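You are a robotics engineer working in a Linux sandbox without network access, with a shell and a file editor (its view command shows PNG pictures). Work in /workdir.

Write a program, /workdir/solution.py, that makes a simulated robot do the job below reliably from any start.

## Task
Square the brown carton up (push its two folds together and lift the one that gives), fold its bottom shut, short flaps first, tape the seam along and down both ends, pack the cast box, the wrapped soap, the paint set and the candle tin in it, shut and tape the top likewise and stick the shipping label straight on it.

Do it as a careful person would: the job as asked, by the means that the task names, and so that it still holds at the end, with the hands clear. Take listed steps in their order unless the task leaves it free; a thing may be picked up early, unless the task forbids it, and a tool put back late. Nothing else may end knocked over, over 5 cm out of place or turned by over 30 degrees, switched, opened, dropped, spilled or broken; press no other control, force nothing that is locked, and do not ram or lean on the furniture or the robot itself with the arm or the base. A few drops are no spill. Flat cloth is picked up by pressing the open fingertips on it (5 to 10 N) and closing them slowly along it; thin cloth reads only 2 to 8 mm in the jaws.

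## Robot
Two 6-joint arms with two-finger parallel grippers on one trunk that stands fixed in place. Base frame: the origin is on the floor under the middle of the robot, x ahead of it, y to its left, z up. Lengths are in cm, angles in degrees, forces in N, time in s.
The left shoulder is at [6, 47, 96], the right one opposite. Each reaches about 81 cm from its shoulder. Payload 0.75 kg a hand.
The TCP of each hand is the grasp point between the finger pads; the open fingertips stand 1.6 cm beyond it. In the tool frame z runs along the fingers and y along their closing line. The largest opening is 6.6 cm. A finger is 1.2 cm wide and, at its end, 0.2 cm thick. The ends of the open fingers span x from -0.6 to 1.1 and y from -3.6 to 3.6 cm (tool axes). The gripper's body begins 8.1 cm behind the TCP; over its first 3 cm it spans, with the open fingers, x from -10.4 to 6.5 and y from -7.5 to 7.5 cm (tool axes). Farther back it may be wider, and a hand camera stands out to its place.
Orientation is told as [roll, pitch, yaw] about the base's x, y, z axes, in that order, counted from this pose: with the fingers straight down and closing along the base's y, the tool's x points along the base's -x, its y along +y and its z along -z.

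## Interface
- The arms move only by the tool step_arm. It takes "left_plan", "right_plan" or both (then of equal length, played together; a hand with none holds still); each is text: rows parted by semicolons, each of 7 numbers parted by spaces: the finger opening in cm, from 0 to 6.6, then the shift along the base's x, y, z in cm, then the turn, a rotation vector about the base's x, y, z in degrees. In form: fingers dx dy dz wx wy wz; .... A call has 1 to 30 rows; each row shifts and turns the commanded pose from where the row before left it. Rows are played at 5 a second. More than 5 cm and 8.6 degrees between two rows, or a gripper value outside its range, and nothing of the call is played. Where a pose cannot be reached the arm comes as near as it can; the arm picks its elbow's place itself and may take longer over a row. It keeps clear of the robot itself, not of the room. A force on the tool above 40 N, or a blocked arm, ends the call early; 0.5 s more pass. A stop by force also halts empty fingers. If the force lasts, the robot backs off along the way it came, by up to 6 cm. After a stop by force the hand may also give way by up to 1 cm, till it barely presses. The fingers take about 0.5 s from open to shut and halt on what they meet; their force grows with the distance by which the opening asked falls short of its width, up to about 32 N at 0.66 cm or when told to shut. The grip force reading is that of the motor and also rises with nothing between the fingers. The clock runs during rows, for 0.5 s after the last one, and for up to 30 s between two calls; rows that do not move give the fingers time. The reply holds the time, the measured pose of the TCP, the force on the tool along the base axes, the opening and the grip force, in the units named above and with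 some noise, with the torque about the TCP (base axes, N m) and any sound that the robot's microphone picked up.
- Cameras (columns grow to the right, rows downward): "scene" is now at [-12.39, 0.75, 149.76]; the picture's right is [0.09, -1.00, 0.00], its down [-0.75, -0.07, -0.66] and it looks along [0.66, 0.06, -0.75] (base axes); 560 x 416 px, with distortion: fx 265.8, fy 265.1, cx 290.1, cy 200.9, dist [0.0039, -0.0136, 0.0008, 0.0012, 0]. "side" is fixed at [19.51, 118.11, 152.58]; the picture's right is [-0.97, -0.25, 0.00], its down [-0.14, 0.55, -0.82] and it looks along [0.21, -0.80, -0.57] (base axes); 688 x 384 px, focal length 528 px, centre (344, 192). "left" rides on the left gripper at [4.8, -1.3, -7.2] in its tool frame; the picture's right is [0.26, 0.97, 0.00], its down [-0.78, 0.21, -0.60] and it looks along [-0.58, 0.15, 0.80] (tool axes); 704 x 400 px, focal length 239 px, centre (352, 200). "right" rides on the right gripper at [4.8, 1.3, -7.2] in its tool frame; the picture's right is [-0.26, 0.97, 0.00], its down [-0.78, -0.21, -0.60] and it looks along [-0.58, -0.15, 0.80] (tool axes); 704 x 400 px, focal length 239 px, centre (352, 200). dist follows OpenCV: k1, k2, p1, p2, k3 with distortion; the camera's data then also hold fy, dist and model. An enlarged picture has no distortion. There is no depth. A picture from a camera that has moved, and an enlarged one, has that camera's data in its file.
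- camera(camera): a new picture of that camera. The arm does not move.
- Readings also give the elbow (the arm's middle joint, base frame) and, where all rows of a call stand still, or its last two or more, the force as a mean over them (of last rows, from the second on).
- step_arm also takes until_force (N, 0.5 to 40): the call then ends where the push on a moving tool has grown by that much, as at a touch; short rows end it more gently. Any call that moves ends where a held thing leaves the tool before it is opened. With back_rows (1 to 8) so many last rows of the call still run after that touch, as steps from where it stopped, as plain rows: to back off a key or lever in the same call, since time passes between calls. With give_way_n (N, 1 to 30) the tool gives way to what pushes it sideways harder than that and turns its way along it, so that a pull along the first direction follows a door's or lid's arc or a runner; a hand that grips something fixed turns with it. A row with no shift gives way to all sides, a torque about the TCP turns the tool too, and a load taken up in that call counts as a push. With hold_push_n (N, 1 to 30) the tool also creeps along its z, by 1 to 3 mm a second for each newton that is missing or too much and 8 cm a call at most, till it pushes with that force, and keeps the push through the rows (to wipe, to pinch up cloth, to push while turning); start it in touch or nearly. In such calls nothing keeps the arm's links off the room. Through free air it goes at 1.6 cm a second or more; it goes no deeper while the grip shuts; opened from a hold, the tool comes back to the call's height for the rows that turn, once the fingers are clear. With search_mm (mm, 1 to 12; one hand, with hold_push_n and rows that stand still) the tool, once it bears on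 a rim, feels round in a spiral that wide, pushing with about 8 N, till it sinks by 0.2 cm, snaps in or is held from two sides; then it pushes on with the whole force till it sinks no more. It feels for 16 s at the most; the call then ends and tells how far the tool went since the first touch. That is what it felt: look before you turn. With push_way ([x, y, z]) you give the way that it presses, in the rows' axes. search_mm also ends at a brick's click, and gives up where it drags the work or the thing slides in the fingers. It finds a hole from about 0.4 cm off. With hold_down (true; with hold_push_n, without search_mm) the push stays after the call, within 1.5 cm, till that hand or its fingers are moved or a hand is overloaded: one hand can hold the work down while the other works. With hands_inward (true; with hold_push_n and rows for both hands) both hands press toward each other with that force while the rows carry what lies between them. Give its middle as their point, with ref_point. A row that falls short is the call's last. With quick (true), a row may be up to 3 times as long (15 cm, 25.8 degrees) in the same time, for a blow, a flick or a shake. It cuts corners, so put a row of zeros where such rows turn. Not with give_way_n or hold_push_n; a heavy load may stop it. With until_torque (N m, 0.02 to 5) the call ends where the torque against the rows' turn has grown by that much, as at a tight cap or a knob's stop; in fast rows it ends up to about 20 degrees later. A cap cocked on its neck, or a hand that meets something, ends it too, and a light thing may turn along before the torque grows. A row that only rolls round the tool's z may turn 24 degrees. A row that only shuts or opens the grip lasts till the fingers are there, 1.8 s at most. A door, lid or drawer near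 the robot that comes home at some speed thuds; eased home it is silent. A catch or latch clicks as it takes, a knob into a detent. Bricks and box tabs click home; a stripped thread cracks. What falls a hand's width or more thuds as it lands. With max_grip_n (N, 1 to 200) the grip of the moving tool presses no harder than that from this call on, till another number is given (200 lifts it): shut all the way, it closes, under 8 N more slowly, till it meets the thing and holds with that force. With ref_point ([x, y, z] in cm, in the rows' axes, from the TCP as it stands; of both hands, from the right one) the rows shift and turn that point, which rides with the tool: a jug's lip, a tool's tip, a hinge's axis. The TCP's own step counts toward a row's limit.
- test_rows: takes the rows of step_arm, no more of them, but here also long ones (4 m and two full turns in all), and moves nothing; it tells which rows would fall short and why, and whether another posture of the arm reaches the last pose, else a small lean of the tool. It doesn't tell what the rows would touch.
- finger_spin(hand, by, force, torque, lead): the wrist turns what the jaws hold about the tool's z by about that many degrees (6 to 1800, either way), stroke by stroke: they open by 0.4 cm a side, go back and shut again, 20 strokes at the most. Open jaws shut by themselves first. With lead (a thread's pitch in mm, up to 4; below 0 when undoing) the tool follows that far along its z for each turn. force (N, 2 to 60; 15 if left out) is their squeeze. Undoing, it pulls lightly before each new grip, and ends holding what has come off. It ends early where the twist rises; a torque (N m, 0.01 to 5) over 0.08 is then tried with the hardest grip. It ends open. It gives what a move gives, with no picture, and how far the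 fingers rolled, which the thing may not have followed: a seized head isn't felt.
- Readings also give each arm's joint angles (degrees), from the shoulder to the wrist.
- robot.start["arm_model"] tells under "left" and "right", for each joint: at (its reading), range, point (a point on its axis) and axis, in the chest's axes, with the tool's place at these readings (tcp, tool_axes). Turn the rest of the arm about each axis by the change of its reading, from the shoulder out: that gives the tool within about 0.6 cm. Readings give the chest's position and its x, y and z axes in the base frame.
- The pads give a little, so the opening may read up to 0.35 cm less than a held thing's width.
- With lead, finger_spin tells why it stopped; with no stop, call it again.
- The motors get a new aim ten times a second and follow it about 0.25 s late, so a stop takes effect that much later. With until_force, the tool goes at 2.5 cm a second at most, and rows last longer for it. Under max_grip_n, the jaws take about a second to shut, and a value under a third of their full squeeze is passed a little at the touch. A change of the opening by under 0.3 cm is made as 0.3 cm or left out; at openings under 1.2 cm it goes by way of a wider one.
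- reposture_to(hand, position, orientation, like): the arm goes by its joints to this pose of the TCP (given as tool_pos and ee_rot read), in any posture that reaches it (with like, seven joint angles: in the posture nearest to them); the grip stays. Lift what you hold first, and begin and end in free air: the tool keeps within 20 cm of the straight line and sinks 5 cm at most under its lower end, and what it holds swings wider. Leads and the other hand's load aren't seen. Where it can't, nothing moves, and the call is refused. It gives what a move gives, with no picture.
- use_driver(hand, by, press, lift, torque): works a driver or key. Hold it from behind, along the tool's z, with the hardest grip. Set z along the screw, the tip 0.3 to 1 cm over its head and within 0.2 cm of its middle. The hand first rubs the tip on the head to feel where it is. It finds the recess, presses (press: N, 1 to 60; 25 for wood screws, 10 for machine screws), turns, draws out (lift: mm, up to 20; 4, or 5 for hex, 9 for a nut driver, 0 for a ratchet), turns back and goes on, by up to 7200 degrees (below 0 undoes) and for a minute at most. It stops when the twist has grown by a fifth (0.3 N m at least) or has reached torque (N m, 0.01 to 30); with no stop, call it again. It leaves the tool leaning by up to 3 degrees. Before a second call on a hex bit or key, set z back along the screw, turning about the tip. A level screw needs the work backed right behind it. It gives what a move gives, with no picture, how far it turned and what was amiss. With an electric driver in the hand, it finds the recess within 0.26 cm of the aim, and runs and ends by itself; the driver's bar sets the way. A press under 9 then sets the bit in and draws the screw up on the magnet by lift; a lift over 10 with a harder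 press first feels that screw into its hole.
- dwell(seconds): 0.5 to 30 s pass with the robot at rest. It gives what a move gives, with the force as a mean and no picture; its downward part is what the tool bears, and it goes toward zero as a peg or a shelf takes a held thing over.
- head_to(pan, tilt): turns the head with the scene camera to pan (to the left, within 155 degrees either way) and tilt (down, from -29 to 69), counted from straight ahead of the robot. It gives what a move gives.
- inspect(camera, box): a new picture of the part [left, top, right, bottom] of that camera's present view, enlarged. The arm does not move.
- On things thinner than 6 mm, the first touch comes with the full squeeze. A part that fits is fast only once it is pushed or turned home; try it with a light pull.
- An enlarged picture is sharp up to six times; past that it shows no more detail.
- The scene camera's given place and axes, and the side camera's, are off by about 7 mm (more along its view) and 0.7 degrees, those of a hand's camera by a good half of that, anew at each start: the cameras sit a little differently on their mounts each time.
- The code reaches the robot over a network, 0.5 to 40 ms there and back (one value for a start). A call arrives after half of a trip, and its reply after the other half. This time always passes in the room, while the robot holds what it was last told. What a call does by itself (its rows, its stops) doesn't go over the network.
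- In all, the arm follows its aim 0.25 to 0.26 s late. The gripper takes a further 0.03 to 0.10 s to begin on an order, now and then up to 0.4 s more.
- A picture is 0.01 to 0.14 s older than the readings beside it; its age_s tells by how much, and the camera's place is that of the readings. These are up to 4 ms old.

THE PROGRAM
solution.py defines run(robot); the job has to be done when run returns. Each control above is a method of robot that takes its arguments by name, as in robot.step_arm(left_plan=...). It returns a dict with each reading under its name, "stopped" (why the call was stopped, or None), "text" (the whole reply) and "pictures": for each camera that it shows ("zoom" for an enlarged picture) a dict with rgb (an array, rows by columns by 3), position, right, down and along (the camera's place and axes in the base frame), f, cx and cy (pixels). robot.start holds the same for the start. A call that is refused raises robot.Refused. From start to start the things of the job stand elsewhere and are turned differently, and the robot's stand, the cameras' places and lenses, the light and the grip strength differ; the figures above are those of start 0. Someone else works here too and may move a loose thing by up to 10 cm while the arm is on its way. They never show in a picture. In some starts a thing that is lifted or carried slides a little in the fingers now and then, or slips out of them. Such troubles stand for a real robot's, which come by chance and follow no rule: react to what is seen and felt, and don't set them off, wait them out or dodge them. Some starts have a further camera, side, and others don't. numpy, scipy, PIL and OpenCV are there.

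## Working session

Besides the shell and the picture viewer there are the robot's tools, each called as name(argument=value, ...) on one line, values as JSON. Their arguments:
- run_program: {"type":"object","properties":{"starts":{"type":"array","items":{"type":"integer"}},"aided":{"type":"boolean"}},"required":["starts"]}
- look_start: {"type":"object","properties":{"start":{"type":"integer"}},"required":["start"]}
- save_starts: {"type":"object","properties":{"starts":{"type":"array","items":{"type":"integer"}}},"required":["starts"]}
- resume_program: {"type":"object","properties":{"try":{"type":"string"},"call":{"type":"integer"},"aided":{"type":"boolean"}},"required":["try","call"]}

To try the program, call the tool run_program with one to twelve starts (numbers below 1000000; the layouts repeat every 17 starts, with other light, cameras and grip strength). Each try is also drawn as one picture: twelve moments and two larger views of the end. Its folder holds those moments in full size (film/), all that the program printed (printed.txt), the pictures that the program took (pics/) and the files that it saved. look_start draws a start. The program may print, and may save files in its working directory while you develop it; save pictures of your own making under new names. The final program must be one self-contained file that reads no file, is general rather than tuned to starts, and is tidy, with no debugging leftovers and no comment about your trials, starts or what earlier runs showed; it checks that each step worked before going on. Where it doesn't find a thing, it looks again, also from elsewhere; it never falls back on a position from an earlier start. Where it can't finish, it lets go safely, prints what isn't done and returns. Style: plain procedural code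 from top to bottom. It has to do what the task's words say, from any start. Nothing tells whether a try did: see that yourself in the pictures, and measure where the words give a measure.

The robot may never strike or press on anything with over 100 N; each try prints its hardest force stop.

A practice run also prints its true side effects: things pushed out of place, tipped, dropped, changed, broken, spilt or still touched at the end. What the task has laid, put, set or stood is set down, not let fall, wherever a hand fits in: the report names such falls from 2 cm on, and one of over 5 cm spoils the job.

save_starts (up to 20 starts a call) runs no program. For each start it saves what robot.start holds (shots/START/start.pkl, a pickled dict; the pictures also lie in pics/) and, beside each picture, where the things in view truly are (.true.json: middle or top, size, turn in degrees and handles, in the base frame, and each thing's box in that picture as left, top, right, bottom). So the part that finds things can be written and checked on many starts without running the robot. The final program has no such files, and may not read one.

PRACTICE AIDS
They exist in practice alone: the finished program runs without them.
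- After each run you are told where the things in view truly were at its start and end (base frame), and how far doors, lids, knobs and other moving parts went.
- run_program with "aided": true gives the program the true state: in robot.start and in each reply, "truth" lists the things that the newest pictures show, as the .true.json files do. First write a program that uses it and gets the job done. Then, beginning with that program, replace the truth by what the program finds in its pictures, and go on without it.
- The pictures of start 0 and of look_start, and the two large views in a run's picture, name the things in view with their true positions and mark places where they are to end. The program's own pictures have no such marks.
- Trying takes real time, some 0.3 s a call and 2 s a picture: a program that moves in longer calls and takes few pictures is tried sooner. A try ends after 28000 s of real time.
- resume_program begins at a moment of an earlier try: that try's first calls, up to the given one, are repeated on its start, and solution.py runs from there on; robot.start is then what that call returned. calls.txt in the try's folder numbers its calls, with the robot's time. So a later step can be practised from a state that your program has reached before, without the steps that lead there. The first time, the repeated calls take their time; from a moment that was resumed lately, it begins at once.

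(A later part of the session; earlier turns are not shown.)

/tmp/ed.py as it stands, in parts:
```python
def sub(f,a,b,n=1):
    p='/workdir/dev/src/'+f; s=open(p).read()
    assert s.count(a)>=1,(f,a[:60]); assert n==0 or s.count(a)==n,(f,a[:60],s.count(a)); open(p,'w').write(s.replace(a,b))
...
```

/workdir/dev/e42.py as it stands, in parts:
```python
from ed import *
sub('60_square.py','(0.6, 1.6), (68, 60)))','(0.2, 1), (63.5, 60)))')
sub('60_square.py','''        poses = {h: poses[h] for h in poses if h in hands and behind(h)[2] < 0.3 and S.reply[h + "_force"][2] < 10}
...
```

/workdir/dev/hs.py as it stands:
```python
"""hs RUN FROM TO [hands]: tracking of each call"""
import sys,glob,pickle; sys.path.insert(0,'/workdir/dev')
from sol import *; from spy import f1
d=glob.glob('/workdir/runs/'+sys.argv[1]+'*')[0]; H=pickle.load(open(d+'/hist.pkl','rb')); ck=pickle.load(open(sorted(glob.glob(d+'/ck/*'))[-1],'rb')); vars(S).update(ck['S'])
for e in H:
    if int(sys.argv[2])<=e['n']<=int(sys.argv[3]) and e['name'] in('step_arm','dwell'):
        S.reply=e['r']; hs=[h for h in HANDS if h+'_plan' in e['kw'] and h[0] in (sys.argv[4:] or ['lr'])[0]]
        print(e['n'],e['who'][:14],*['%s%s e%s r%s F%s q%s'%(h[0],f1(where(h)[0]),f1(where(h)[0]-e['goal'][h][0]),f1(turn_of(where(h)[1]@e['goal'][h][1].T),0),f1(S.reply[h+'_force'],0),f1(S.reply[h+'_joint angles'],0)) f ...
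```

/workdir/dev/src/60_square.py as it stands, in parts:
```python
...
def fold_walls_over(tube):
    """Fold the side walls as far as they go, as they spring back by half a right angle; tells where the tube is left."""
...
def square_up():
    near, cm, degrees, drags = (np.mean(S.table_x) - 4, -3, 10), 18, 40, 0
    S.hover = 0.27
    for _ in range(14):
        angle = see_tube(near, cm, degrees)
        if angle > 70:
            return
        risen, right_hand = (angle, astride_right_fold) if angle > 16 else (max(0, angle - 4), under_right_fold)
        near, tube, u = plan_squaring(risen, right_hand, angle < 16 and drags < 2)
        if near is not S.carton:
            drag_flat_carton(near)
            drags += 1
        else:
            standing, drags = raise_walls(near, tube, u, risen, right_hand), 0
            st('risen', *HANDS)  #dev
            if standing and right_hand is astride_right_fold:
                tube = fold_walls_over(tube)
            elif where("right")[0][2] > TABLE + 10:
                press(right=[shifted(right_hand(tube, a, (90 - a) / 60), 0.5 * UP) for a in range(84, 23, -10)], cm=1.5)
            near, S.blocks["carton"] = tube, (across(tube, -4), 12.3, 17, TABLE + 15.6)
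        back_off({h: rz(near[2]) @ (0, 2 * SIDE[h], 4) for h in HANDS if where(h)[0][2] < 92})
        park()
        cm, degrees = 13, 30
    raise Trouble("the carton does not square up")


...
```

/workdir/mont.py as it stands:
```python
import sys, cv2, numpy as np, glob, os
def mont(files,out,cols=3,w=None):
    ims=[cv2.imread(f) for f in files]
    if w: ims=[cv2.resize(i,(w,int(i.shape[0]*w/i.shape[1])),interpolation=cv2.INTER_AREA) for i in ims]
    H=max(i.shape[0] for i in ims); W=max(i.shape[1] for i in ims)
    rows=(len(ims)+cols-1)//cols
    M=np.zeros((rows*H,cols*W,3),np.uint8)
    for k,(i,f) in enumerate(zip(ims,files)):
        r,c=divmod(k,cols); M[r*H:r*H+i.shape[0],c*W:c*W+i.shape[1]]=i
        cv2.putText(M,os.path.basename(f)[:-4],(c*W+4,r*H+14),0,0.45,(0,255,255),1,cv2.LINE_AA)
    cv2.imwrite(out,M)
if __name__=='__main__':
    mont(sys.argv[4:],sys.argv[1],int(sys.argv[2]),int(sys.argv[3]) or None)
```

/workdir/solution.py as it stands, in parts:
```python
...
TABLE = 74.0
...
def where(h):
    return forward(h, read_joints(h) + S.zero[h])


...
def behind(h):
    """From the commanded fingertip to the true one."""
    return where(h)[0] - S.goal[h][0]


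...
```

```bash
cd /workdir; python3 mont.py v/a.png 2 640 runs/100_start360/film/09_128s.png runs/100_start360/film/10_144s.png runs/100_start360/film/11_152s.png runs/100_start360/my/070_z_named-view.png; for r in runs/100_start* runs/099_start*; do b=$(basename $r); echo $b; python3 dev/hs.py $b 50 85 r | grep -A1 -E "fold_walls_ove r" | tail -5 | cut -c1-170; done
```

```text
100_start1023
64 fold_walls_ove r(38.8,-22.3,84.3) e(0.4,-0.3,0.8) r(0,-1,0) F(-7,-8,16) q(28,17,0,110,24,48,10) lw=135 rw=135 | (39.7,-23.2,74.2) -83 0
65 fold_walls_ove r(38.7,-16.8,84.3) e(0.8,-0.8,0.5) r(-0,-1,-0) F(-7,-15,12) q(35,21,0,103,21,48,20) ltf=4 lw=135 rw=135 | (39.6,-17.7,74.2) -85 0
66 fold_walls_ove ltf=4 lw=135 rw=135 | (39.7,-17.6,74.2) -85 0
67 fold_walls_ove r(39.0,-25.2,90.5) e(0.3,-0.2,-0.5) r(-1,-0,-0) F(0,1,-4) q(24,9,0,107,21,60,12) lw=93 rw=93 | (39.1,-17.8,74.2) -86 0
68 back_off<squar r(39.2,-27.1,94.6) e(0.1,0.0,0.1) r(-0,0,-0) F(-0,1,-3) q(21,5,0,104,20,67,11) lw=92 rw=92 | (39.1,-17.8,74.2) -86 0
100_start1040
64 fold_walls_ove r(39.0,-22.0,84.3) e(0.5,-0.2,0.8) r(-0,-1,1) F(-6,-5,9) q(28,17,0,109,23,48,12) lw=135 | (39.6,-23.0,74.2) -84 0
65 fold_walls_ove r(38.9,-16.7,84.4) e(0.9,-1.0,0.5) r(-1,-2,0) F(-6,-12,9) q(35,21,0,102,20,48,21) ltf=3 lw=135 | (39.5,-17.8,74.2) -85 0
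66 fold_walls_ove ltf=3 lw=135 | (39.6,-17.6,74.2) -86 1
67 fold_walls_ove r(39.3,-24.8,90.9) e(0.6,-0.2,-0.1) r(-1,-1,-0) F(-0,0,-4) q(24,9,0,106,20,59,13) lw=93 | (39.3,-17.5,74.2) -86 0
68 back_off<squar r(39.6,-26.9,95.0) e(0.0,-0.1,0.2) r(0,0,0) F(0,0,-3) q(21,5,0,103,20,67,12) lw=92 | (39.3,-17.5,74.2) -86 0
100_start1047
100_start1074
64 fold_walls_ove r(38.0,-22.2,84.4) e(0.5,-0.3,0.8) r(-0,-1,1) F(-7,-7,14) q(28,16,0,111,23,47,12) lw=135 | (38.6,-23.2,74.2) -84 0
65 fold_walls_ove r(38.1,-15.5,84.7) e(1.3,-1.6,0.9) r(-1,-2,-1) F(-11,-26,18) q(37,21,0,102,20,49,25) ktf=-6 ltf=10 lw=135 | (39.1,-16.7,74.4) -87 3
66 fold_walls_ove fbf=3 ktf=-6 ltf=10 lw=135 | (39.3,-16.4,74.5) -87 3
67 fold_walls_ove r(38.2,-23.2,90.7) e(0.5,-0.3,-0.3) r(-1,-0,0) F(0,1,-4) q(27,9,0,106,20,59,16) lw=93 | (37.9,-16.2,74.2) -90 0
68 back_off<squar r(38.4,-25.0,94.7) e(0.1,0.2,0.0) r(0,0,-0) F(0,-0,-4) q(24,5,0,104,20,66,16) lw=92 | (37.9,-16.2,74.2) -90 0
100_start1091
65 fold_walls_ove r(37.4,-22.5,84.3) e(0.4,-0.4,0.7) r(-0,-1,0) F(-7,-8,14) q(29,14,0,113,23,46,12) lw=135 | (38.0,-23.5,74.2) -85 0
66 fold_walls_ove r(37.3,-18.6,84.3) e(0.6,-0.5,0.5) r(-0,-2,-0) F(-5,-7,8) q(34,17,0,108,22,46,18) lw=135 | (38.0,-19.6,74.2) -85 0
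67 fold_walls_ove lw=135 | (38.0,-19.4,74.2) -85 0
68 fold_walls_ove r(37.8,-27.4,90.7) e(0.3,-0.3,-0.2) r(-1,-0,-0) F(1,0,-4) q(22,5,0,112,21,59,10) lw=93 | (37.7,-19.8,74.2) -85 0
69 back_off<squar r(38.2,-29.2,94.7) e(0.2,0.1,-0.0) r(0,-0,-0) F(0,1,-4) q(19,1,0,108,20,66,9) lw=92 | (37.7,-19.8,74.2) -85 0
100_start1108
65 fold_walls_ove r(38.8,-22.0,84.2) e(0.1,-0.2,0.7) r(0,-1,1) F(-7,-7,14) q(28,17,0,110,23,48,11) lw=135 | (39.9,-23.0,74.2) -85 0
66 fold_walls_ove r(38.9,-16.6,84.3) e(0.6,-0.8,0.5) r(-1,-1,0) F(-9,-16,15) q(35,21,0,102,20,49,21) lw=135 | (40.0,-17.7,74.2) -86 0
67 fold_walls_ove lw=135 | (40.2,-17.5,74.2) -86 0
68 fold_walls_ove r(38.9,-24.8,90.4) e(-0.0,-0.1,-0.5) r(-1,0,0) F(-0,0,-3) q(24,9,0,107,21,60,12) lw=93 | (39.6,-17.7,74.2) -86 0
69 back_off<squar r(39.2,-26.7,94.4) e(0.1,0.1,-0.0) r(-0,-0,-0) F(1,-0,-4) q(22,5,0,104,20,67,12) lw=92 | (39.6,-17.7,74.2) -86 0
100_start1125
64 fold_walls_ove r(38.4,-22.5,84.3) e(0.1,-0.4,0.8) r(0,-1,0) F(-8,-9,19) q(28,16,0,111,24,47,11) lw=135 rw=135 | (39.7,-23.3,74.2) -83 0
65 fold_walls_ove r(38.4,-16.9,84.4) e(0.7,-0.8,0.6) r(-0,-1,-0) F(-7,-16,14) q(35,20,0,104,21,48,21) lw=135 rw=135 | (39.8,-17.8,74.2) -84 0
66 fold_walls_ove lw=135 rw=135 | (39.9,-17.6,74.2) -85 0
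67 fold_walls_ove r(38.6,-25.3,90.3) e(0.1,-0.3,-0.6) r(-0,0,-0) F(2,1,-4) q(24,9,0,108,21,59,12) lw=93 rw=93 | (39.2,-17.9,74.2) -86 0
68 back_off<squar r(38.7,-27.1,94.4) e(-0.0,0.2,0.0) r(-0,0,-0) F(0,1,-3) q(21,4,0,105,20,67,12) lw=92 rw=92 | (39.2,-17.9,74.2) -86 0
100_start360
64 fold_walls_ove r(38.3,-22.3,85.8) e(1.1,-0.7,2.3) r(0,-2,0) F(-10,-12,28) q(28,14,0,111,23,48,11) lw=135 | (39.4,-25.1,74.2) -82 0
65 fold_walls_ove r(38.4,-18.3,85.8) e(1.5,-0.6,2.0) r(1,-3,-0) F(-4,-10,22) q(33,16,0,106,22,48,18) lw=135 | (39.5,-21.1,74.2) -83 0
66 fold_walls_ove lw=135 | (39.5,-21.0,74.2) -83 0
67 fold_walls_ove r(38.2,-26.9,90.9) e(0.5,-0.3,-0.0) r(-0,-0,1) F(-1,1,-4) q(22,6,0,110,21,60,9) lw=116 | (38.5,-27.6,75.9) -82 8
68 back_off<squar r(38.5,-29.0,95.0) e(0.1,-0.1,0.0) r(-0,0,-1) F(1,1,-4) q(18,2,0,106,20,68,8) lw=107 | (38.8,-31.1,78.2) -82 21
099_start1037
64 fold_walls_ove r(44.6,-1.2,84.3) e(0.1,-0.2,0.8) r(0,-1,0) F(-9,-10,8) q(46,50,0,52,11,67,33) lw=135 | (45.1,-1.9,74.2) -81 0
65 fold_walls_ove r(44.6,-1.1,84.3) e(0.2,-0.1,0.4) r(0,-1,0) F(-3,-3,4) q(46,50,0,51,11,67,33) lw=135 | (45.2,-1.8,74.2) -81 0
66 fold_walls_ove lw=135 | (45.2,-1.7,74.2) -81 0
67 fold_walls_ove r(46.0,-10.1,90.2) e(0.2,-0.3,-0.8) r(-1,0,-0) F(-0,-1,-3) q(38,36,0,66,12,70,26) lw=93 | (45.2,-2.3,74.2) -80 0
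68 back_off<squar r(46.5,-11.9,94.4) e(0.2,0.2,0.2) r(0,-0,0) F(-1,-2,-3) q(36,33,0,63,12,76,25) lw=92 | (45.2,-2.3,74.2) -80 0
099_start1040
099_start1043
56 fold_walls_ove r(36.3,-13.9,84.4) e(0.7,-0.1,0.9) r(-0,-1,-0) F(-7,-10,18) q(42,20,0,105,17,44,36) lw=135 | (36.2,-14.5,74.2) -91 0
57 fold_walls_ove r(36.9,-6.0,84.5) e(0.9,-0.2,0.6) r(0,-2,-0) F(-4,-9,12) q(49,29,0,89,13,48,47) lw=135 | (36.7,-6.6,74.2) -91 0
58 fold_walls_ove lw=135 | (36.7,-6.4,74.2) -91 0
59 fold_walls_ove r(35.9,-14.9,90.2) e(0.3,-0.2,-0.7) r(-1,-0,-0) F(3,5,-2) q(42,14,0,102,15,54,39) lw=93 | (36.1,-7.3,74.2) -91 0
60 back_off<squar r(36.0,-16.6,94.4) e(0.1,0.3,0.2) r(0,-0,-0) F(-0,1,-3) q(39,9,0,100,14,61,39) lw=92 | (36.1,-7.3,74.2) -91 0
099_start1054
57 fold_walls_ove r(44.8,-0.8,84.4) e(0.1,-0.0,0.9) r(0,-1,-0) F(-8,-10,9) q(46,51,0,50,11,68,34) lw=135 | (45.6,-1.6,74.2) -80 0
58 fold_walls_ove r(44.9,-0.7,84.5) e(0.2,0.1,0.6) r(0,-1,-0) F(1,-1,6) q(46,51,0,48,11,69,34) lw=135 | (45.6,-1.4,74.2) -80 0
59 fold_walls_ove lw=135 | (45.7,-1.4,74.2) -80 0
60 fold_walls_ove r(46.1,-9.7,90.1) e(0.0,-0.1,-0.9) r(-1,0,-0) F(-1,-1,-4) q(38,37,0,64,12,71,26) lw=93 | (45.5,-2.3,74.2) -80 0
61 back_off<squar r(46.6,-11.5,94.3) e(0.1,0.3,0.2) r(0,-0,0) F(-1,-0,-4) q(36,34,0,62,12,77,25) lw=92 | (45.5,-2.3,74.2) -80 0
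099_start1057
64 fold_walls_ove r(39.1,-21.4,84.3) e(0.1,-0.3,0.7) r(0,-1,0) F(-9,-7,16) q(28,18,0,108,24,48,12) lw=135 | (40.6,-22.3,74.2) -85 0
65 fold_walls_ove r(39.0,-17.5,84.3) e(0.3,-0.4,0.5) r(-0,-1,-0) F(-4,-5,8) q(34,21,0,103,22,48,19) lw=135 | (40.5,-18.4,74.2) -85 0
66 fold_walls_ove lw=135 | (40.5,-18.3,74.2) -85 0
67 fold_walls_ove r(39.4,-26.3,90.7) e(-0.0,-0.3,-0.2) r(-0,0,-0) F(1,1,-4) q(22,9,0,107,21,61,10) lw=92 | (40.3,-18.5,74.2) -85 0
68 back_off<squar r(39.8,-28.3,94.4) e(0.3,-0.0,-0.3) r(-0,-0,-0) F(0,0,-4) q(19,5,0,104,20,68,10) lw=92 | (40.3,-18.5,74.2) -85 0
099_start1071
57 fold_walls_ove r(44.7,-0.8,84.2) e(0.3,-0.0,0.7) r(0,-1,-0) F(-8,-11,8) q(46,51,0,50,11,68,33) lw=135 rw=135 | (45.6,-1.5,74.2) -80 0
58 fold_walls_ove r(44.7,-0.7,84.2) e(0.3,0.1,0.4) r(0,-1,0) F(0,-1,6) q(46,51,0,49,11,69,33) lw=135 rw=135 | (45.6,-1.4,74.2) -80 0
59 fold_walls_ove lw=135 rw=135 | (45.6,-1.3,74.2) -80 0
60 fold_walls_ove r(46.1,-9.8,89.8) e(0.2,-0.2,-1.1) r(-1,0,-0) F(0,1,-3) q(38,37,0,65,12,71,25) lw=93 rw=93 | (45.5,-2.4,74.2) -80 0
61 back_off<squar r(46.5,-11.7,93.9) e(0.2,0.0,0.1) r(0,0,0) F(0,0,-2) q(36,33,0,62,12,77,24) lw=92 rw=92 | (45.5,-2.4,74.2) -80 0
099_start1074
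099_start1091
099_start1108
099_start1125
```

View /workdir/v/a.png

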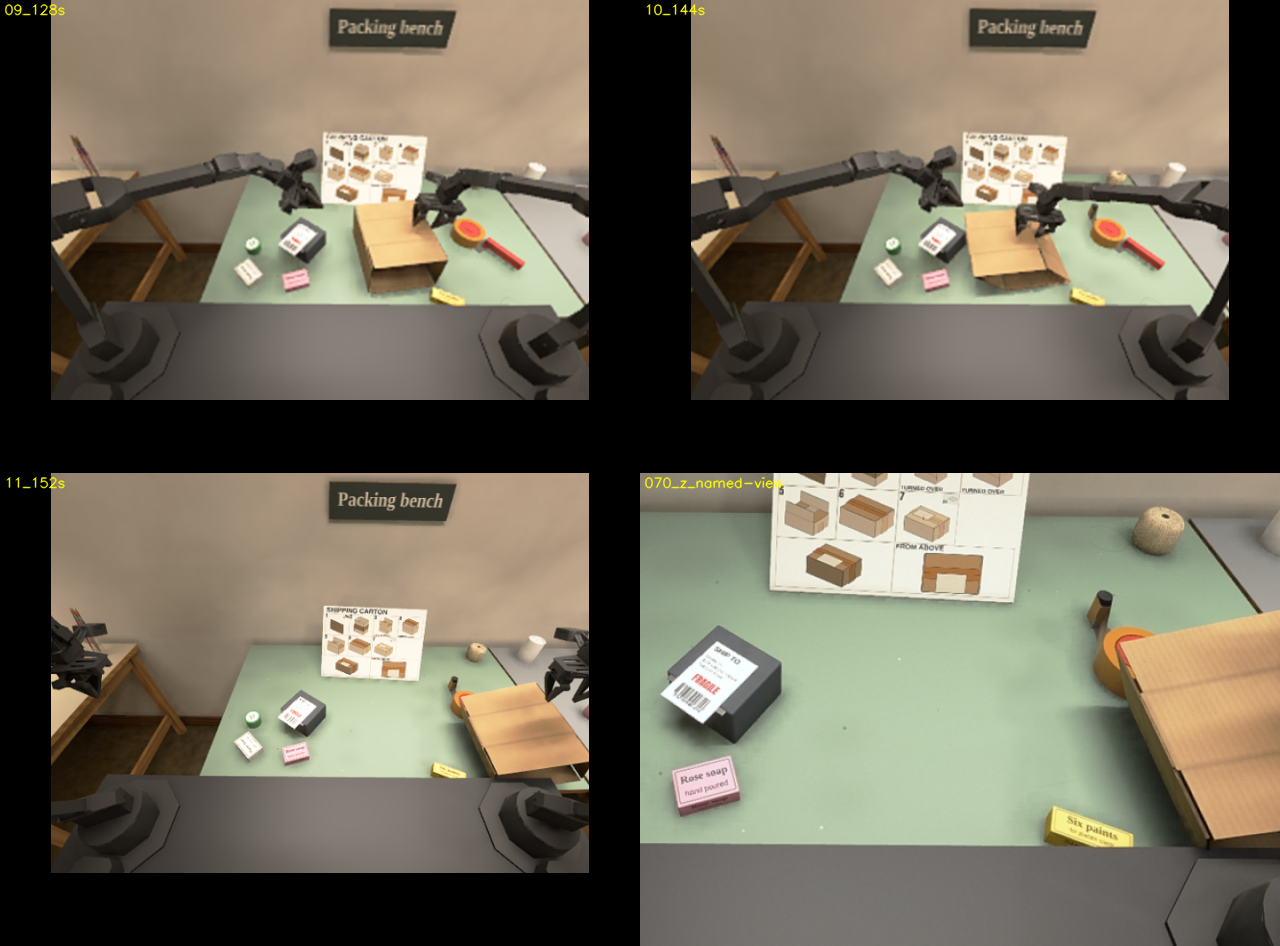

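```bash
cd /workdir; cat lgs; cat dev/hs.py | head -40; for r in $(ls -d runs/0[6-9]*_start* runs/100_start*); do b=$(basename $r); grep -hE "^ *[0-9]+ +(arc|risen |136|tube [0-9]+ err)" $r/printed.txt 2>/dev/null | awk -v b=$b '/ tube /{t=$3} / arc /{a=$0} / risen /{r=$0} / 136 /{match(a,/ r e\([^)]*\) F\([^)]*\)( lw=[0-9]+)?/); aa=substr(a,RSTART,RLENGTH); match(r,/ r e\([^)]*\) F\([^)]*\)( lw=[0-9]+)?/); rr=substr(r,RSTART,RLENGTH);  match($0,/ r e\([^)]*\) F\([^)]*\)/); print b, t, "arc" aa, "risen" rr, "136" substr($0,RSTART,RLENGTH)}'; done | tail -70
```

```text
#!/bin/bash
# lgs RUN_start FROMSTEP [TOSTEP] [grep -v] [width]
sed 's/; the commanded pose.*//; s/[fklr]bf=\(9[0-9]\|10[0-9]\) //g; s/[lrk]w=\(8[89]\|9[012]\) //g; s/  */ /g' /workdir/runs/$1/log.txt | sed -n "/== $2/,/== $((${3:-20}+1))/p" | grep -v "${4:-zzzz}" | cut -c1-${5:-170}
"""hs RUN FROM TO [hands]: tracking of each call"""
import sys,glob,pickle; sys.path.insert(0,'/workdir/dev')
from sol import *; from spy import f1
d=glob.glob('/workdir/runs/'+sys.argv[1]+'*')[0]; H=pickle.load(open(d+'/hist.pkl','rb')); ck=pickle.load(open(sorted(glob.glob(d+'/ck/*'))[-1],'rb')); vars(S).update(ck['S'])
for e in H:
    if int(sys.argv[2])<=e['n']<=int(sys.argv[3]) and e['name'] in('step_arm','dwell'):
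        S.reply=e['r']; hs=[h for h in HANDS if h+'_plan' in e['kw'] and h[0] in (sys.argv[4:] or ['lr'])[0]]
        print(e['n'],e['who'][:14],*['%s%s e%s r%s F%s q%s'%(h[0],f1(where(h)[0]),f1(where(h)[0]-e['goal'][h][0]),f1(turn_of(where(h)[1]@e['goal'][h][1].T),0),f1(S.reply[h+'_force'],0),f1(S.reply[h+'_joint angles'],0)) for h in hs],e.get('fl',''))
```

```bash
cd /workdir; for r in $(ls -d runs/0[6-9]*_start* runs/100_start*); do b=$(basename $r); [ -f $r/log.txt ] || continue; ./lgs $b 2 2 2>/dev/null | awk -v b=$b '/ tube /{t=$3} / arc /{a=$0} / risen /{r=$0} / 136 /{match(a,/ r e\([^)]*\) F\([^)]*\)( lw=[0-9]+)?/); aa=substr(a,RSTART,RLENGTH); match(r,/ r e\([^)]*\) F\([^)]*\)( lw=[0-9]+)?/); rr=substr(r,RSTART,RLENGTH);  match($0,/ r e\([^)]*\) F\([^)]*\)/); print substr(b,1,3) substr(b,10), t, aa, "|" rr, "|" substr($0,RSTART,RLENGTH)}'; done | sed 's/ r e/ /g' > /tmp/ast.txt; wc -l /tmp/ast.txt; tail -75 /tmp/ast.txt
```

```text
113 /tmp/ast.txt
085232 34  | (0.4,0.1,0.6) F(-4,-7,6) lw=96 | (0.3,0.0,0.6) F(-7,-12,10)
085236 38  | (0.5,0.2,0.9) F(-5,-4,11) lw=94 | (0.3,-0.1,0.9) F(-7,-9,15)
085237 38  | (0.7,0.3,0.6) F(-3,-7,8) lw=95 | (0.4,0.1,0.7) F(-7,-10,14)
088256 38  (-0.0,-0.3,-0.4) F(1,-2,-2) lw=52 | (0.7,-0.4,1.1) F(-6,-8,7) | (0.0,0.0,0.9) F(3,1,10)
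088258 38  (0.4,0.1,0.0) F(0,-1,-3) lw=56 | (0.7,-0.1,0.7) F(-4,-3,8) lw=94 | (0.6,0.0,0.7) F(-7,-9,13)
088259 34  (0.2,0.4,0.3) F(-5,-8,4) lw=57 | (0.4,0.4,0.6) F(-1,-6,7) lw=96 | (-0.1,0.4,0.7) F(-5,-10,10)
088261 38  (0.3,-0.1,0.1) F(-4,-2,-0) lw=54 | (0.6,0.1,0.8) F(-4,-4,10) lw=95 | (0.6,-0.2,0.9) F(-7,-9,16)
088262 34  (0.5,0.0,0.0) F(-5,-4,0) lw=55 | (0.8,0.3,0.8) F(-3,-5,8) lw=94 | (0.6,0.0,0.9) F(-7,-9,14)
088263 34  (0.1,-0.2,-0.0) F(-4,-4,-0) lw=53 | (0.4,0.2,1.1) F(-6,-5,13) lw=94 | (0.5,-0.1,1.2) F(-8,-12,20)
088264 34  (0.5,-0.0,-0.0) F(-4,-4,-1) lw=55 | (0.7,0.1,0.6) F(-4,-6,8) lw=96 | (0.5,-0.1,0.7) F(-4,-9,13)
088265 38  (0.2,-0.1,-0.0) F(2,-1,-4) lw=54 | (0.6,-0.1,0.9) F(-5,-2,14) lw=94 | (0.5,-0.3,0.9) F(-6,-9,17)
088266 34  (0.4,0.0,-0.0) F(-6,-6,0) lw=55 | (0.8,0.1,0.6) F(-4,-7,6) lw=96 | (0.4,0.0,0.7) F(-6,-13,10)
088267 38  (0.3,-0.1,0.3) F(-0,-4,1) lw=53 | (0.9,-0.3,1.5) F(-3,-3,3) | (0.3,-0.2,1.0) F(-6,-10,16)
088268 34  (0.3,0.1,-0.1) F(-4,-4,0) lw=57 | (0.8,0.2,0.5) F(-4,-6,7) lw=96 | (0.4,0.1,0.6) F(-6,-9,12)
088269 18  (0.6,-0.1,-0.1) F(-2,-3,-2) lw=53 | (0.8,0.0,0.8) F(-1,-5,11) lw=93 | (0.5,-0.0,0.6) F(-5,-8,12)
091273 38  (-0.1,-0.3,-0.3) F(11,1,2) lw=52 | (0.3,-0.2,1.3) F(-5,-6,1) | (-0.1,-0.3,-0.0) F(0,1,3)
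091273 38  (-0.0,-0.3,-0.3) F(12,2,1) lw=51 | (0.7,-0.2,1.6) F(1,-2,4) | (-0.1,-0.3,0.1) F(2,2,3)
091273 38  (0.0,-0.3,-0.5) F(13,4,2) lw=50 | (0.7,-0.4,1.2) F(-4,-4,2) | (-0.1,-0.0,0.8) F(-8,-8,7)
091274 38  (0.5,0.1,0.4) F(-6,-9,6) lw=53 | (0.7,0.4,1.1) F(-3,-6,12) lw=95 | (0.4,0.1,1.2) F(-5,-12,17)
091275 38  (0.2,-0.4,0.2) F(1,-1,-4) lw=54 | (0.5,-0.4,0.8) F(-3,-3,7) lw=94 | (0.4,-0.3,0.8) F(-7,-6,10)
091276 34  (0.2,-0.1,-0.1) F(-5,-5,-0) lw=55 | (0.6,0.2,0.7) F(-4,-4,9) lw=95 | (0.4,-0.1,0.8) F(-5,-9,14)
091277 34  (0.6,-0.2,0.1) F(-5,-6,1) lw=54 | (1.0,0.2,0.8) F(-2,-5,8) lw=94 | (0.7,-0.1,0.8) F(-6,-10,16)
091280 34  (0.3,-0.2,-0.1) F(-4,-5,-0) lw=54 | (0.6,0.4,1.1) F(-3,-5,13) lw=95 | (0.7,-0.0,1.3) F(-7,-12,20)
091282 38  (0.3,-0.0,0.1) F(1,-2,-4) lw=54 | (0.7,0.2,0.8) F(-3,-4,12) lw=96 | (0.6,-0.1,1.0) F(-5,-10,16)
091284 38  (-0.2,-0.2,-0.1) F(-0,-2,-2) lw=54 | (0.3,0.0,0.9) F(-2,-3,11) lw=95 | (0.2,-0.2,1.0) F(-6,-9,16)
091286 38  (0.4,-0.0,0.1) F(-3,-2,-2) lw=53 | (0.6,0.0,0.6) F(-3,-5,7) lw=95 | (0.4,-0.1,0.6) F(-5,-8,14)
091287 34  (0.4,-0.2,0.0) F(-1,-2,-4) lw=53 | (0.6,0.0,0.8) F(-6,-3,10) lw=93 | (0.5,-0.3,0.9) F(-7,-10,16)
091288 38  (0.4,-0.3,-0.1) F(-0,-4,-2) lw=53 | (0.6,-0.0,0.8) F(-4,-6,6) lw=94 | (0.3,-0.1,0.8) F(-7,-9,12)
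091289 34  (-0.1,-0.2,-0.4) F(-6,-4,-1) lw=53 | (0.5,-0.3,0.8) F(-5,-7,7) lw=93 | (0.2,-0.2,0.8) F(-8,-11,8)
095350 34  (0.8,-0.1,0.1) F(0,-1,-4) lw=56 | (0.8,-0.0,0.8) F(-2,-4,11) lw=96 | (0.9,-0.0,1.0) F(-6,-10,17)
095408 34  (0.1,-0.1,-0.1) F(-6,-4,-0) lw=53 | (0.5,-0.0,0.7) F(-6,-7,6) lw=94 | (0.1,0.0,0.8) F(-9,-10,9)
095409 38  (-0.0,-0.4,-0.7) F(11,2,-1) lw=52 | (0.6,-0.4,0.9) F(-2,-4,3) | (0.4,-0.4,0.8) F(1,-2,11)
095410 38  (0.5,0.3,0.5) F(-5,-9,6) lw=55 | (0.7,0.4,1.0) F(-3,-5,11) lw=95 | (0.4,0.2,1.1) F(-7,-12,16)
095412 34  (0.3,0.1,0.1) F(-5,-7,-0) lw=55 | (0.5,0.3,0.7) F(-3,-6,5) lw=95 | (0.1,0.1,0.8) F(-5,-10,10)
095413 34  (0.4,0.1,0.2) F(-5,-8,4) lw=55 | (0.7,0.3,0.8) F(-2,-4,9) lw=95 | (0.4,0.1,0.9) F(-7,-10,16)
095415 34  (0.5,-0.0,0.2) F(-6,-6,3) lw=55 | (0.9,0.2,0.8) F(-3,-5,7) lw=94 | (0.4,0.0,0.9) F(-6,-9,14)
095417 34  (0.4,-0.1,-0.1) F(-5,-4,-0) lw=54 | (0.8,0.3,0.8) F(-2,-5,10) lw=97 | (0.6,-0.1,0.9) F(-5,-10,17)
095419 34  (-0.1,-0.2,-0.4) F(-5,-7,1) lw=53 | (0.5,0.0,0.7) F(-4,-8,11) lw=95 | (0.2,-0.1,0.8) F(-7,-15,14)
095422 34  (0.5,-0.0,-0.0) F(-1,-2,-2) lw=53 | (0.7,0.2,0.7) F(-3,-5,7) lw=95 | (0.8,0.0,0.7) F(-5,-10,14)
095424 34  (-0.0,-0.2,-0.0) F(-1,-3,-2) lw=54 | (0.3,-0.1,0.7) F(-3,-6,6) lw=94 | (-0.0,-0.1,0.8) F(-6,-9,9)
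096269 18  (0.3,-0.3,-0.4) F(-2,-4,-2) lw=49 | (0.7,-0.2,0.6) F(-3,-5,9) lw=93 | (0.4,-0.4,0.6) F(-6,-10,14)
096273 18  (0.0,-0.5,-0.5) F(-2,-4,-2) lw=52 | (0.3,-0.3,0.8) F(-3,-5,12) | (0.0,-0.3,0.9) F(-9,-10,15)
096274 22  (0.5,-0.2,-0.1) F(-6,-7,3) lw=54 | (0.9,0.3,1.1) F(-1,-5,13) lw=96 | (0.7,-0.2,1.2) F(-6,-12,19)
096275 30  (0.1,-0.1,0.2) F(0,-2,-4) lw=54 | (0.5,-0.2,0.8) F(-3,-3,8) | (0.3,-0.3,0.8) F(-5,-7,10)
096290 26  (0.2,-0.3,-0.5) F(-2,-2,-4) lw=54 | (0.8,0.0,0.8) F(-4,-5,10) lw=94 | (0.4,-0.3,0.9) F(-9,-9,16)
096343 14  (0.5,-0.5,-0.1) F(1,-2,-2) lw=50 | (1.0,-0.1,1.0) F(-6,-3,12) lw=93 | (0.7,-0.4,0.8) F(-4,-7,14)
096350 22  (0.2,-0.5,-0.2) F(1,-1,-4) lw=49 | (0.6,-0.2,0.9) F(-2,-5,14) | (0.6,-0.3,0.9) F(-5,-10,19)
096409 22  (0.2,-0.6,-0.3) F(-0,-1,-3) lw=53 | (0.7,-0.2,1.0) F(-4,-4,8) lw=94 | (0.1,-0.4,0.9) F(-8,-7,10)
096410 26  (0.5,-0.1,-0.1) F(-5,-7,2) lw=55 | (1.0,0.2,0.9) F(-2,-5,11) lw=95 | (0.7,-0.0,1.1) F(-7,-12,17)
096413 10  (0.6,-0.2,0.0) F(-4,-8,2) lw=54 | (0.9,0.1,0.8) F(-3,-5,8) lw=94 | (0.4,-0.1,0.9) F(-7,-11,15)
096415 18  (0.4,-0.2,-0.1) F(-5,-5,2) lw=52 | (0.8,-0.0,0.8) F(-3,-6,9) lw=93 | (0.5,-0.2,0.9) F(-6,-10,15)
096419 10  (0.5,-0.2,-0.2) F(-5,-9,0) lw=53 | (0.7,0.1,0.6) F(-4,-8,5) lw=96 | (0.5,0.1,0.7) F(-8,-13,10)
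0981003 34  (0.1,-0.2,-0.2) F(-8,-5,-1) lw=52 | (0.6,-0.3,0.9) F(-4,-7,8) lw=93 | (0.2,-0.2,0.8) F(-7,-10,8)
0981006 38  (0.3,-0.2,-0.0) F(1,-1,-5) lw=55 | (0.6,-0.1,0.8) F(-2,-3,7) lw=94 | (0.4,-0.2,0.8) F(-7,-9,14)
0981020 34  (0.1,-0.1,-0.2) F(-6,-5,1) lw=54 | (0.5,0.0,0.7) F(-5,-8,6) lw=95 | (0.2,-0.0,0.8) F(-9,-11,9)
0981023 38  (0.3,-0.1,-0.1) F(-0,-0,-4) lw=55 | (0.7,-0.1,0.8) F(-4,-3,11) lw=94 | (0.5,-0.2,0.8) F(-7,-8,16)
098357 34  (0.1,-0.1,-0.5) F(-4,-6,1) lw=54 | (0.5,0.1,0.7) F(-5,-7,7) lw=95 | (0.1,-0.1,0.7) F(-8,-10,11)
0991037 34  (0.1,-0.4,-0.2) F(-7,-5,0) lw=53 | (0.4,-0.2,0.7) F(-6,-7,6) lw=94 | (0.1,-0.2,0.8) F(-9,-10,8)
0991040 38  (0.0,0.1,0.0) F(0,-1,-4) lw=56 | (0.3,-0.1,0.7) F(-5,-3,10) lw=94 | (0.3,-0.3,0.8) F(-7,-8,14)
0991043 34  (0.4,-0.2,-0.0) F(-2,-3,-2) lw=54 | (0.8,0.0,0.8) F(-2,-5,13) lw=93 | (0.7,-0.1,0.9) F(-7,-10,18)
0991054 34  (-0.1,-0.2,-0.2) F(-6,-5,0) lw=53 | (0.4,-0.0,0.8) F(-5,-7,5) lw=94 | (0.1,-0.0,0.9) F(-8,-10,9)
0991057 38  (-0.3,-0.2,-0.2) F(1,-2,-4) lw=54 | (0.1,-0.2,0.7) F(-5,-3,11) lw=93 | (0.1,-0.3,0.7) F(-9,-7,16)
0991071 34  (0.2,-0.2,-0.5) F(-5,-6,1) lw=53 | (0.7,-0.1,0.6) F(-4,-6,7) lw=94 | (0.3,-0.0,0.7) F(-8,-11,8)
0991074 38  (-0.0,-0.0,-0.3) F(1,-1,-4) lw=54 | (0.4,-0.0,0.8) F(-3,-3,12) lw=94 | (0.3,-0.1,0.9) F(-8,-9,16)
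0991091 38  (0.3,-0.1,0.0) F(1,-1,-4) lw=54 | (0.7,-0.2,0.7) F(-6,-4,10) | (0.5,-0.2,0.7) F(-4,-5,12)
0991108 38  (0.3,-0.4,0.0) F(0,-1,-4) lw=53 | (0.7,-0.5,0.7) F(-4,-3,9) | (0.5,-0.5,0.7) F(-8,-7,12)
0991125 38  (0.2,-0.2,-0.1) F(0,-1,-5) lw=54 | (0.6,-0.1,0.8) F(-5,-4,12) lw=93 | (0.5,-0.2,0.9) F(-9,-8,16)
1001023 34  (0.0,-0.2,-0.3) F(1,-1,-4) lw=53 | (0.5,-0.2,0.7) F(-4,-2,10) lw=93 | (0.4,-0.3,0.8) F(-7,-8,16)
1001040 34  (0.2,-0.2,0.3) F(1,-1,-3) lw=54 | (0.7,-0.3,0.8) F(-4,-4,5) lw=93 | (0.5,-0.2,0.8) F(-6,-5,9)
1001047 38  (0.3,-0.2,-0.1) F(1,-0,-4) lw=54 | (0.7,0.0,0.9) F(-3,-4,14) lw=94 | (0.7,-0.2,0.9) F(-8,-10,19)
1001074 34  (0.3,-0.2,0.0) F(-0,-2,-3) lw=54 | (0.6,-0.2,0.8) F(-2,-4,10) lw=94 | (0.5,-0.3,0.8) F(-7,-7,14)
1001091 34  (0.2,-0.2,-0.0) F(-1,-1,-3) lw=54 | (0.5,-0.3,0.7) F(-6,-4,10) lw=93 | (0.4,-0.4,0.7) F(-7,-8,14)
1001108 34  (-0.1,-0.0,-0.2) F(0,-2,-3) lw=52 | (0.2,-0.1,0.7) F(-5,-3,11) lw=93 | (0.1,-0.2,0.7) F(-7,-7,14)
1001125 38  (-0.1,-0.2,-0.4) F(0,-1,-4) lw=54 | (0.4,-0.2,0.8) F(-3,-3,13) lw=93 | (0.1,-0.4,0.8) F(-8,-9,19)
100360 38  (0.6,-0.9,0.7) F(-2,-8,3) lw=52 | (0.9,-0.0,2.2) F(-10,-3,24) | (1.1,-0.7,2.3) F(-10,-12,28)
```

```bash
cd /workdir/dev; cat > e101.py <<'EOF'
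from ed import *
sub('60_square.py', """risen, right_hand = (angle, astride_right_fold) if angle > 16 else (max(0, angle - 4), under_right_fold)""",
 """risen, right_hand = (angle - 3, astride_right_fold) if angle > 16 else (max(0, angle - 4), under_right_fold)""")
sub('60_square.py', """            if standing and right_hand is astride_right_fold:
                tube = fold_walls_over(tube)
            elif where("right")[0][2] > TABLE + 10:
""", """            behind_wall = where("right")[0][2] > TABLE + 10 and behind("right")[2] < 1.8  # and not on top of it
            if behind_wall and standing and right_hand is astride_right_fold:
                tube = fold_walls_over(tube)
            elif behind_wall:
""")
EOF
python3 e101.py; cd ..; ./build -u 2; python3 dev/lint.py; grep -n "behind_wall" solution.py; for r in $(ls -d runs/09[1-9]*_start* runs/100_start*); do b=$(basename $r); [ -f $r/log.txt ] || continue; ./lgs $b 2 2 | grep " risen " | grep -oE " r e\([^)]*\)" | sed 's/.*,//; s/)//'; done | sort -n | uniq -c
```

```text
undefined set() unused set()
1094:            behind_wall = where("right")[0][2] > TABLE + 10 and behind("right")[2] < 1.8  # and not on top of it
1095:            if behind_wall and standing and right_hand is astride_right_fold:
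1097:            elif behind_wall:
      2 -0.4
      2 -0.2
     10 -0.1
      8 -0.0
     45 0.0
      8 0.1
      7 0.2
      4 0.6
     16 0.7
     25 0.8
     19 0.9
     18 1.0
     16 1.1
      2 1.2
      3 1.3
      1 1.4
      1 1.6
      1 1.8
      2 2.1
      1 2.2
      3 2.3
      1 2.4
      2 2.5
      1 3.0
```

```bash
cd /workdir; for r in $(ls -d runs/09[1-9]*_start* runs/100_start*); do b=$(basename $r); [ -f $r/log.txt ] || continue; ./lgs $b 2 2 | grep -B2 -A1 -E " risen .* r e\([^,]*,[^,]*,(1\.[5-9]|[23]\.)" | sed "s/^/$b /" | cut -c1-175; done
```

```text
091_start273  72 in l(33.1,10.1,74.3) e(0.1,-0.1,0.2) F(-0,-1,1) w0.0 r(47.3,-18.0,82.3) e(-0.2,-0.3,-0.8) F(10,3,-3) lw=33 | (38.0,-1.3,74.2) -62 0
091_start273  73 arc l e(0.2,-0.0,-0.1) F(2,-3,-1) w0.0 r e(0.6,-0.3,0.1) F(-0,-6,1) lw=48 | (38.1,-0.9,75.0) -60 4
091_start273  74 risen l e(0.0,0.2,-0.1) F(-4,9,12) w0.0 r e(2.5,-2.6,2.4) F(2,-22,21) lw=70 | (42.9,-8.9,75.6) -59 7
091_start273  78 tube 38 err [0.01 0.47 0.72] 0.97 | (42.7,-9.0,74.2) -61 0
091_start273 --
091_start273  83 in l(37.5,2.4,74.4) e(-0.0,-0.2,0.1) F(-0,2,3) w0.0 r(51.7,-25.0,83.0) e(-0.3,-0.2,-0.8) F(12,2,-3) lw=37 | (42.5,-8.6,74.2) -61 0
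091_start273  84 arc l e(-0.1,-0.2,-0.1) F(6,-3,0) w0.0 r e(0.0,-0.5,-0.1) F(4,-2,3) lw=51 | (42.6,-8.6,74.7) -61 3
091_start273  85 risen l e(-0.2,0.2,-0.2) F(-4,10,10) w0.0 r e(1.8,-1.9,2.3) F(0,-18,17) lw=76 | (43.1,-8.7,75.3) -59 6
091_start273  89 tube 38 err [0.03 0.55 0.97] 0.97 | (42.8,-8.8,74.2) -61 0
091_start273 --
091_start273  94 in l(35.2,1.1,74.6) e(0.2,-0.3,0.1) F(3,-3,1) w0.0 r(51.9,-24.7,83.1) e(-0.3,-0.3,-0.7) F(12,3,-1) lw=36 | (42.6,-8.3,74.2) -61 0
091_start273  95 arc l e(-0.0,-0.1,-0.1) F(5,-5,-2) w0.0 r e(-0.0,-0.3,-0.3) F(12,2,1) lw=51 | (42.5,-8.1,74.5) -60 2
091_start273  96 risen l e(-0.1,0.0,-0.2) F(-5,6,4) w0.0 r e(0.7,-0.2,1.6) F(1,-2,4) | (43.3,-8.7,74.7) -59 3
091_start273  97 left r e(0.4,0.1,1.3) F(-1,-1,1) lw=36 | (38.7,-1.0,74.2) -59 0
091_start273 --
091_start273 109 in l(32.9,10.7,74.3) e(0.0,-0.2,0.2) F(1,-1,-0) w0.0 r(48.1,-16.7,82.2) e(-0.3,-0.2,-0.8) F(11,3,-2) lw=33 | (38.3,-0.3,74.2) -59 0
091_start273 110 arc l e(-0.0,-0.1,-0.1) F(4,-2,-2) w0.0 r e(0.4,-0.3,0.1) F(0,-5,2) lw=49 | (38.4,-0.1,74.9) -59 4
091_start273 111 risen l e(-0.0,0.1,-0.1) F(-6,10,13) w0.0 r e(2.0,-2.2,2.5) F(3,-18,18) lw=73 | (43.4,-8.0,75.6) -58 7
091_start273 115 tube 38 err [-0.02 0.57 0.54] 0.96 | (43.3,-8.1,74.2) -59 0
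091_start273 --
091_start273 120 in l(35.3,1.6,74.6) e(0.1,-0.2,0.1) F(2,-2,1) w0.0 r(52.7,-23.7,83.1) e(-0.3,-0.2,-0.7) F(13,2,-2) lw=36 | (42.9,-7.5,74.2) -59 0
091_start273 121 arc l e(-0.1,-0.0,-0.2) F(5,-4,-2) w0.0 r e(-0.1,-0.3,-0.3) F(10,2,1) lw=51 | (42.9,-7.4,74.6) -59 2
091_start273 122 risen l e(-0.3,0.2,-0.2) F(-9,15,10) w0.0 r e(1.2,-1.1,2.1) F(8,-6,13) lw=81 | (43.5,-7.7,75.1) -57 5
091_start273 126 tube 38 err [ 0.12 0.67 -0.05] 0.96 | (43.4,-8.0,74.2) -58 0
091_start273 --
091_start273 131 in l(35.4,1.8,74.3) e(-0.0,-0.1,0.1) F(3,-4,2) w0.0 r(53.1,-23.4,82.8) e(-0.3,-0.3,-1.0) F(14,4,-2) lw=36 | (43.1,-7.5,74.2) -59 0
091_start273 132 arc l e(-0.1,-0.1,-0.2) F(3,-3,-2) w0.0 r e(0.1,-0.5,-0.1) F(12,1,3) lw=49 | (43.2,-7.4,74.8) -58 3
091_start273 133 risen l e(-0.4,0.2,-0.1) F(-4,8,10) w0.0 r e(1.9,-2.0,2.3) F(11,-11,18) lw=73 | (43.6,-7.4,75.4) -57 7
091_start273 137 tube 38 err [-0.02 0.41 0.79] 0.95 | (43.4,-7.5,74.2) -58 0
091_start273 --
091_start273 142 in l(35.4,2.1,74.6) e(0.3,0.0,0.1) F(2,-1,2) w0.0 r(53.0,-23.3,82.9) e(-0.5,-0.5,-0.9) F(14,2,-2) lw=36 | (43.1,-7.0,74.2) -58 0
091_start273 143 arc l e(0.2,0.2,-0.1) F(5,-4,-2) w0.0 r e(-0.2,-0.5,-0.5) F(12,3,1) lw=51 | (43.1,-6.9,74.5) -58 2
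091_start273 144 risen l e(-0.0,0.3,-0.2) F(-9,16,11) w0.0 r e(1.3,-1.4,2.1) F(10,-5,14) lw=80 | (43.6,-7.3,75.1) -56 5
091_start273 148 tube 38 err [-0.02 0.47 0.63] 0.96 | (43.5,-7.5,74.2) -57 0
091_start273 --
091_start273 153 in l(35.2,1.8,74.6) e(0.1,-0.2,0.1) F(2,-2,1) w0.0 r(53.5,-22.8,83.0) e(-0.3,-0.2,-0.8) F(16,2,-2) lw=36 | (43.2,-7.0,74.2) -57 0
091_start273 154 arc l e(-0.0,-0.1,-0.1) F(4,-4,-3) w0.0 r e(-0.0,-0.4,-0.3) F(7,-0,1) lw=51 | (43.2,-6.9,74.6) -57 2
091_start273 155 risen l e(-0.3,0.1,-0.1) F(-8,15,11) w0.0 r e(1.4,-1.3,2.3) F(12,-5,14) lw=79 | (43.7,-7.2,75.3) -55 6
091_start273 159 tube 38 err [0.18 0.57 0.04] 0.97 | (43.6,-7.4,74.2) -56 0
091_start273 --
091_start273 164 in l(35.3,1.8,74.4) e(0.0,-0.3,0.1) F(1,-2,2) w0.0 r(53.7,-22.5,82.8) e(-0.5,-0.2,-1.0) F(15,3,-1) lw=37 | (43.4,-7.2,74.2) -56 0
091_start273 165 arc l e(-0.0,-0.3,-0.1) F(4,-4,-0) w0.0 r e(0.2,-0.6,0.3) F(13,-0,6) lw=47 | (43.5,-7.1,75.1) -56 5
091_start273 166 risen l e(-0.4,0.1,-0.2) F(-5,8,11) w0.0 r e(2.2,-2.4,3.0) F(15,-13,22) lw=68 | (43.8,-6.9,76.0) -54 10
091_start273 170 tube 38 err [-0.06 0.47 1.29] 0.97 | (43.7,-7.1,74.2) -56 0
096_start275  72 in l(32.1,1.2,74.2) e(-0.1,-0.4,0.2) F(1,-0,0) w0.0 r(37.2,-31.9,79.2) e(-0.1,-0.4,-0.0) F(3,-1,-3) lw=18 | (35.7,-10.3,74.5) -86 2
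096_start275  73 arc l e(-0.2,-0.3,-0.1) F(1,-2,-2) w0.0 r e(0.6,-0.6,0.1) F(-1,-2,-3) lw=54 | (35.9,-10.6,74.6) -85 2
096_start275  74 risen l e(0.8,0.5,-0.1) F(0,10,9) w0.0 r e(1.4,-0.9,1.8) F(-4,-13,20) lw=84 | (37.3,-19.1,74.9) -84 4
096_start275  78 tube 30 err [-0.84 0.12 0.2 ] 0.98 | (36.8,-19.3,74.2) -86 0
096_start290  70 in l(43.6,1.7,74.3) e(0.3,-0.0,0.3) F(-6,6,1) w0.0 r(43.5,-31.7,79.3) e(-0.5,-0.1,0.0) F(-2,-2,1) lw=17 | (42.6,-10.4,74.2) -87 0
096_start290  71 arc l e(0.5,0.2,-0.1) F(6,-4,0) w0.0 r e(0.3,-0.5,0.1) F(-1,-4,-1) lw=47 | (43.2,-10.2,75.0) -87 4
096_start290  72 risen l e(1.3,1.1,-0.2) F(1,11,8) w0.0 r e(1.3,-1.6,2.5) F(-9,-22,22) lw=76 | (44.0,-13.1,75.4) -86 7
096_start290  76 tube 26 err [-0.06 0.6 0.61] 0.99 | (43.2,-13.5,74.2) -89 0
100_start360  60 in l(34.4,-10.2,74.6) e(-0.1,-0.2,0.1) F(0,4,3) w0.0 r(38.8,-41.9,84.3) e(0.4,-1.2,0.5) F(5,-12,4) lw=34 | (38.2,-21.3,74.2) -86 0
100_start360  61 arc l e(-0.2,-0.0,-0.1) F(4,-4,-1) w0.0 r e(0.6,-0.9,0.7) F(-2,-8,3) lw=52 | (38.2,-21.2,74.2) -86 0
100_start360  62 risen l e(0.4,0.3,-0.2) F(-5,14,5) w0.0 r e(0.9,-0.0,2.2) F(-10,-3,24) | (38.6,-21.9,74.2) -83 0
100_start360  63 left r e(0.9,0.2,2.2) F(-8,-2,24) lw=93 | (38.5,-21.9,74.2) -82 0
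```

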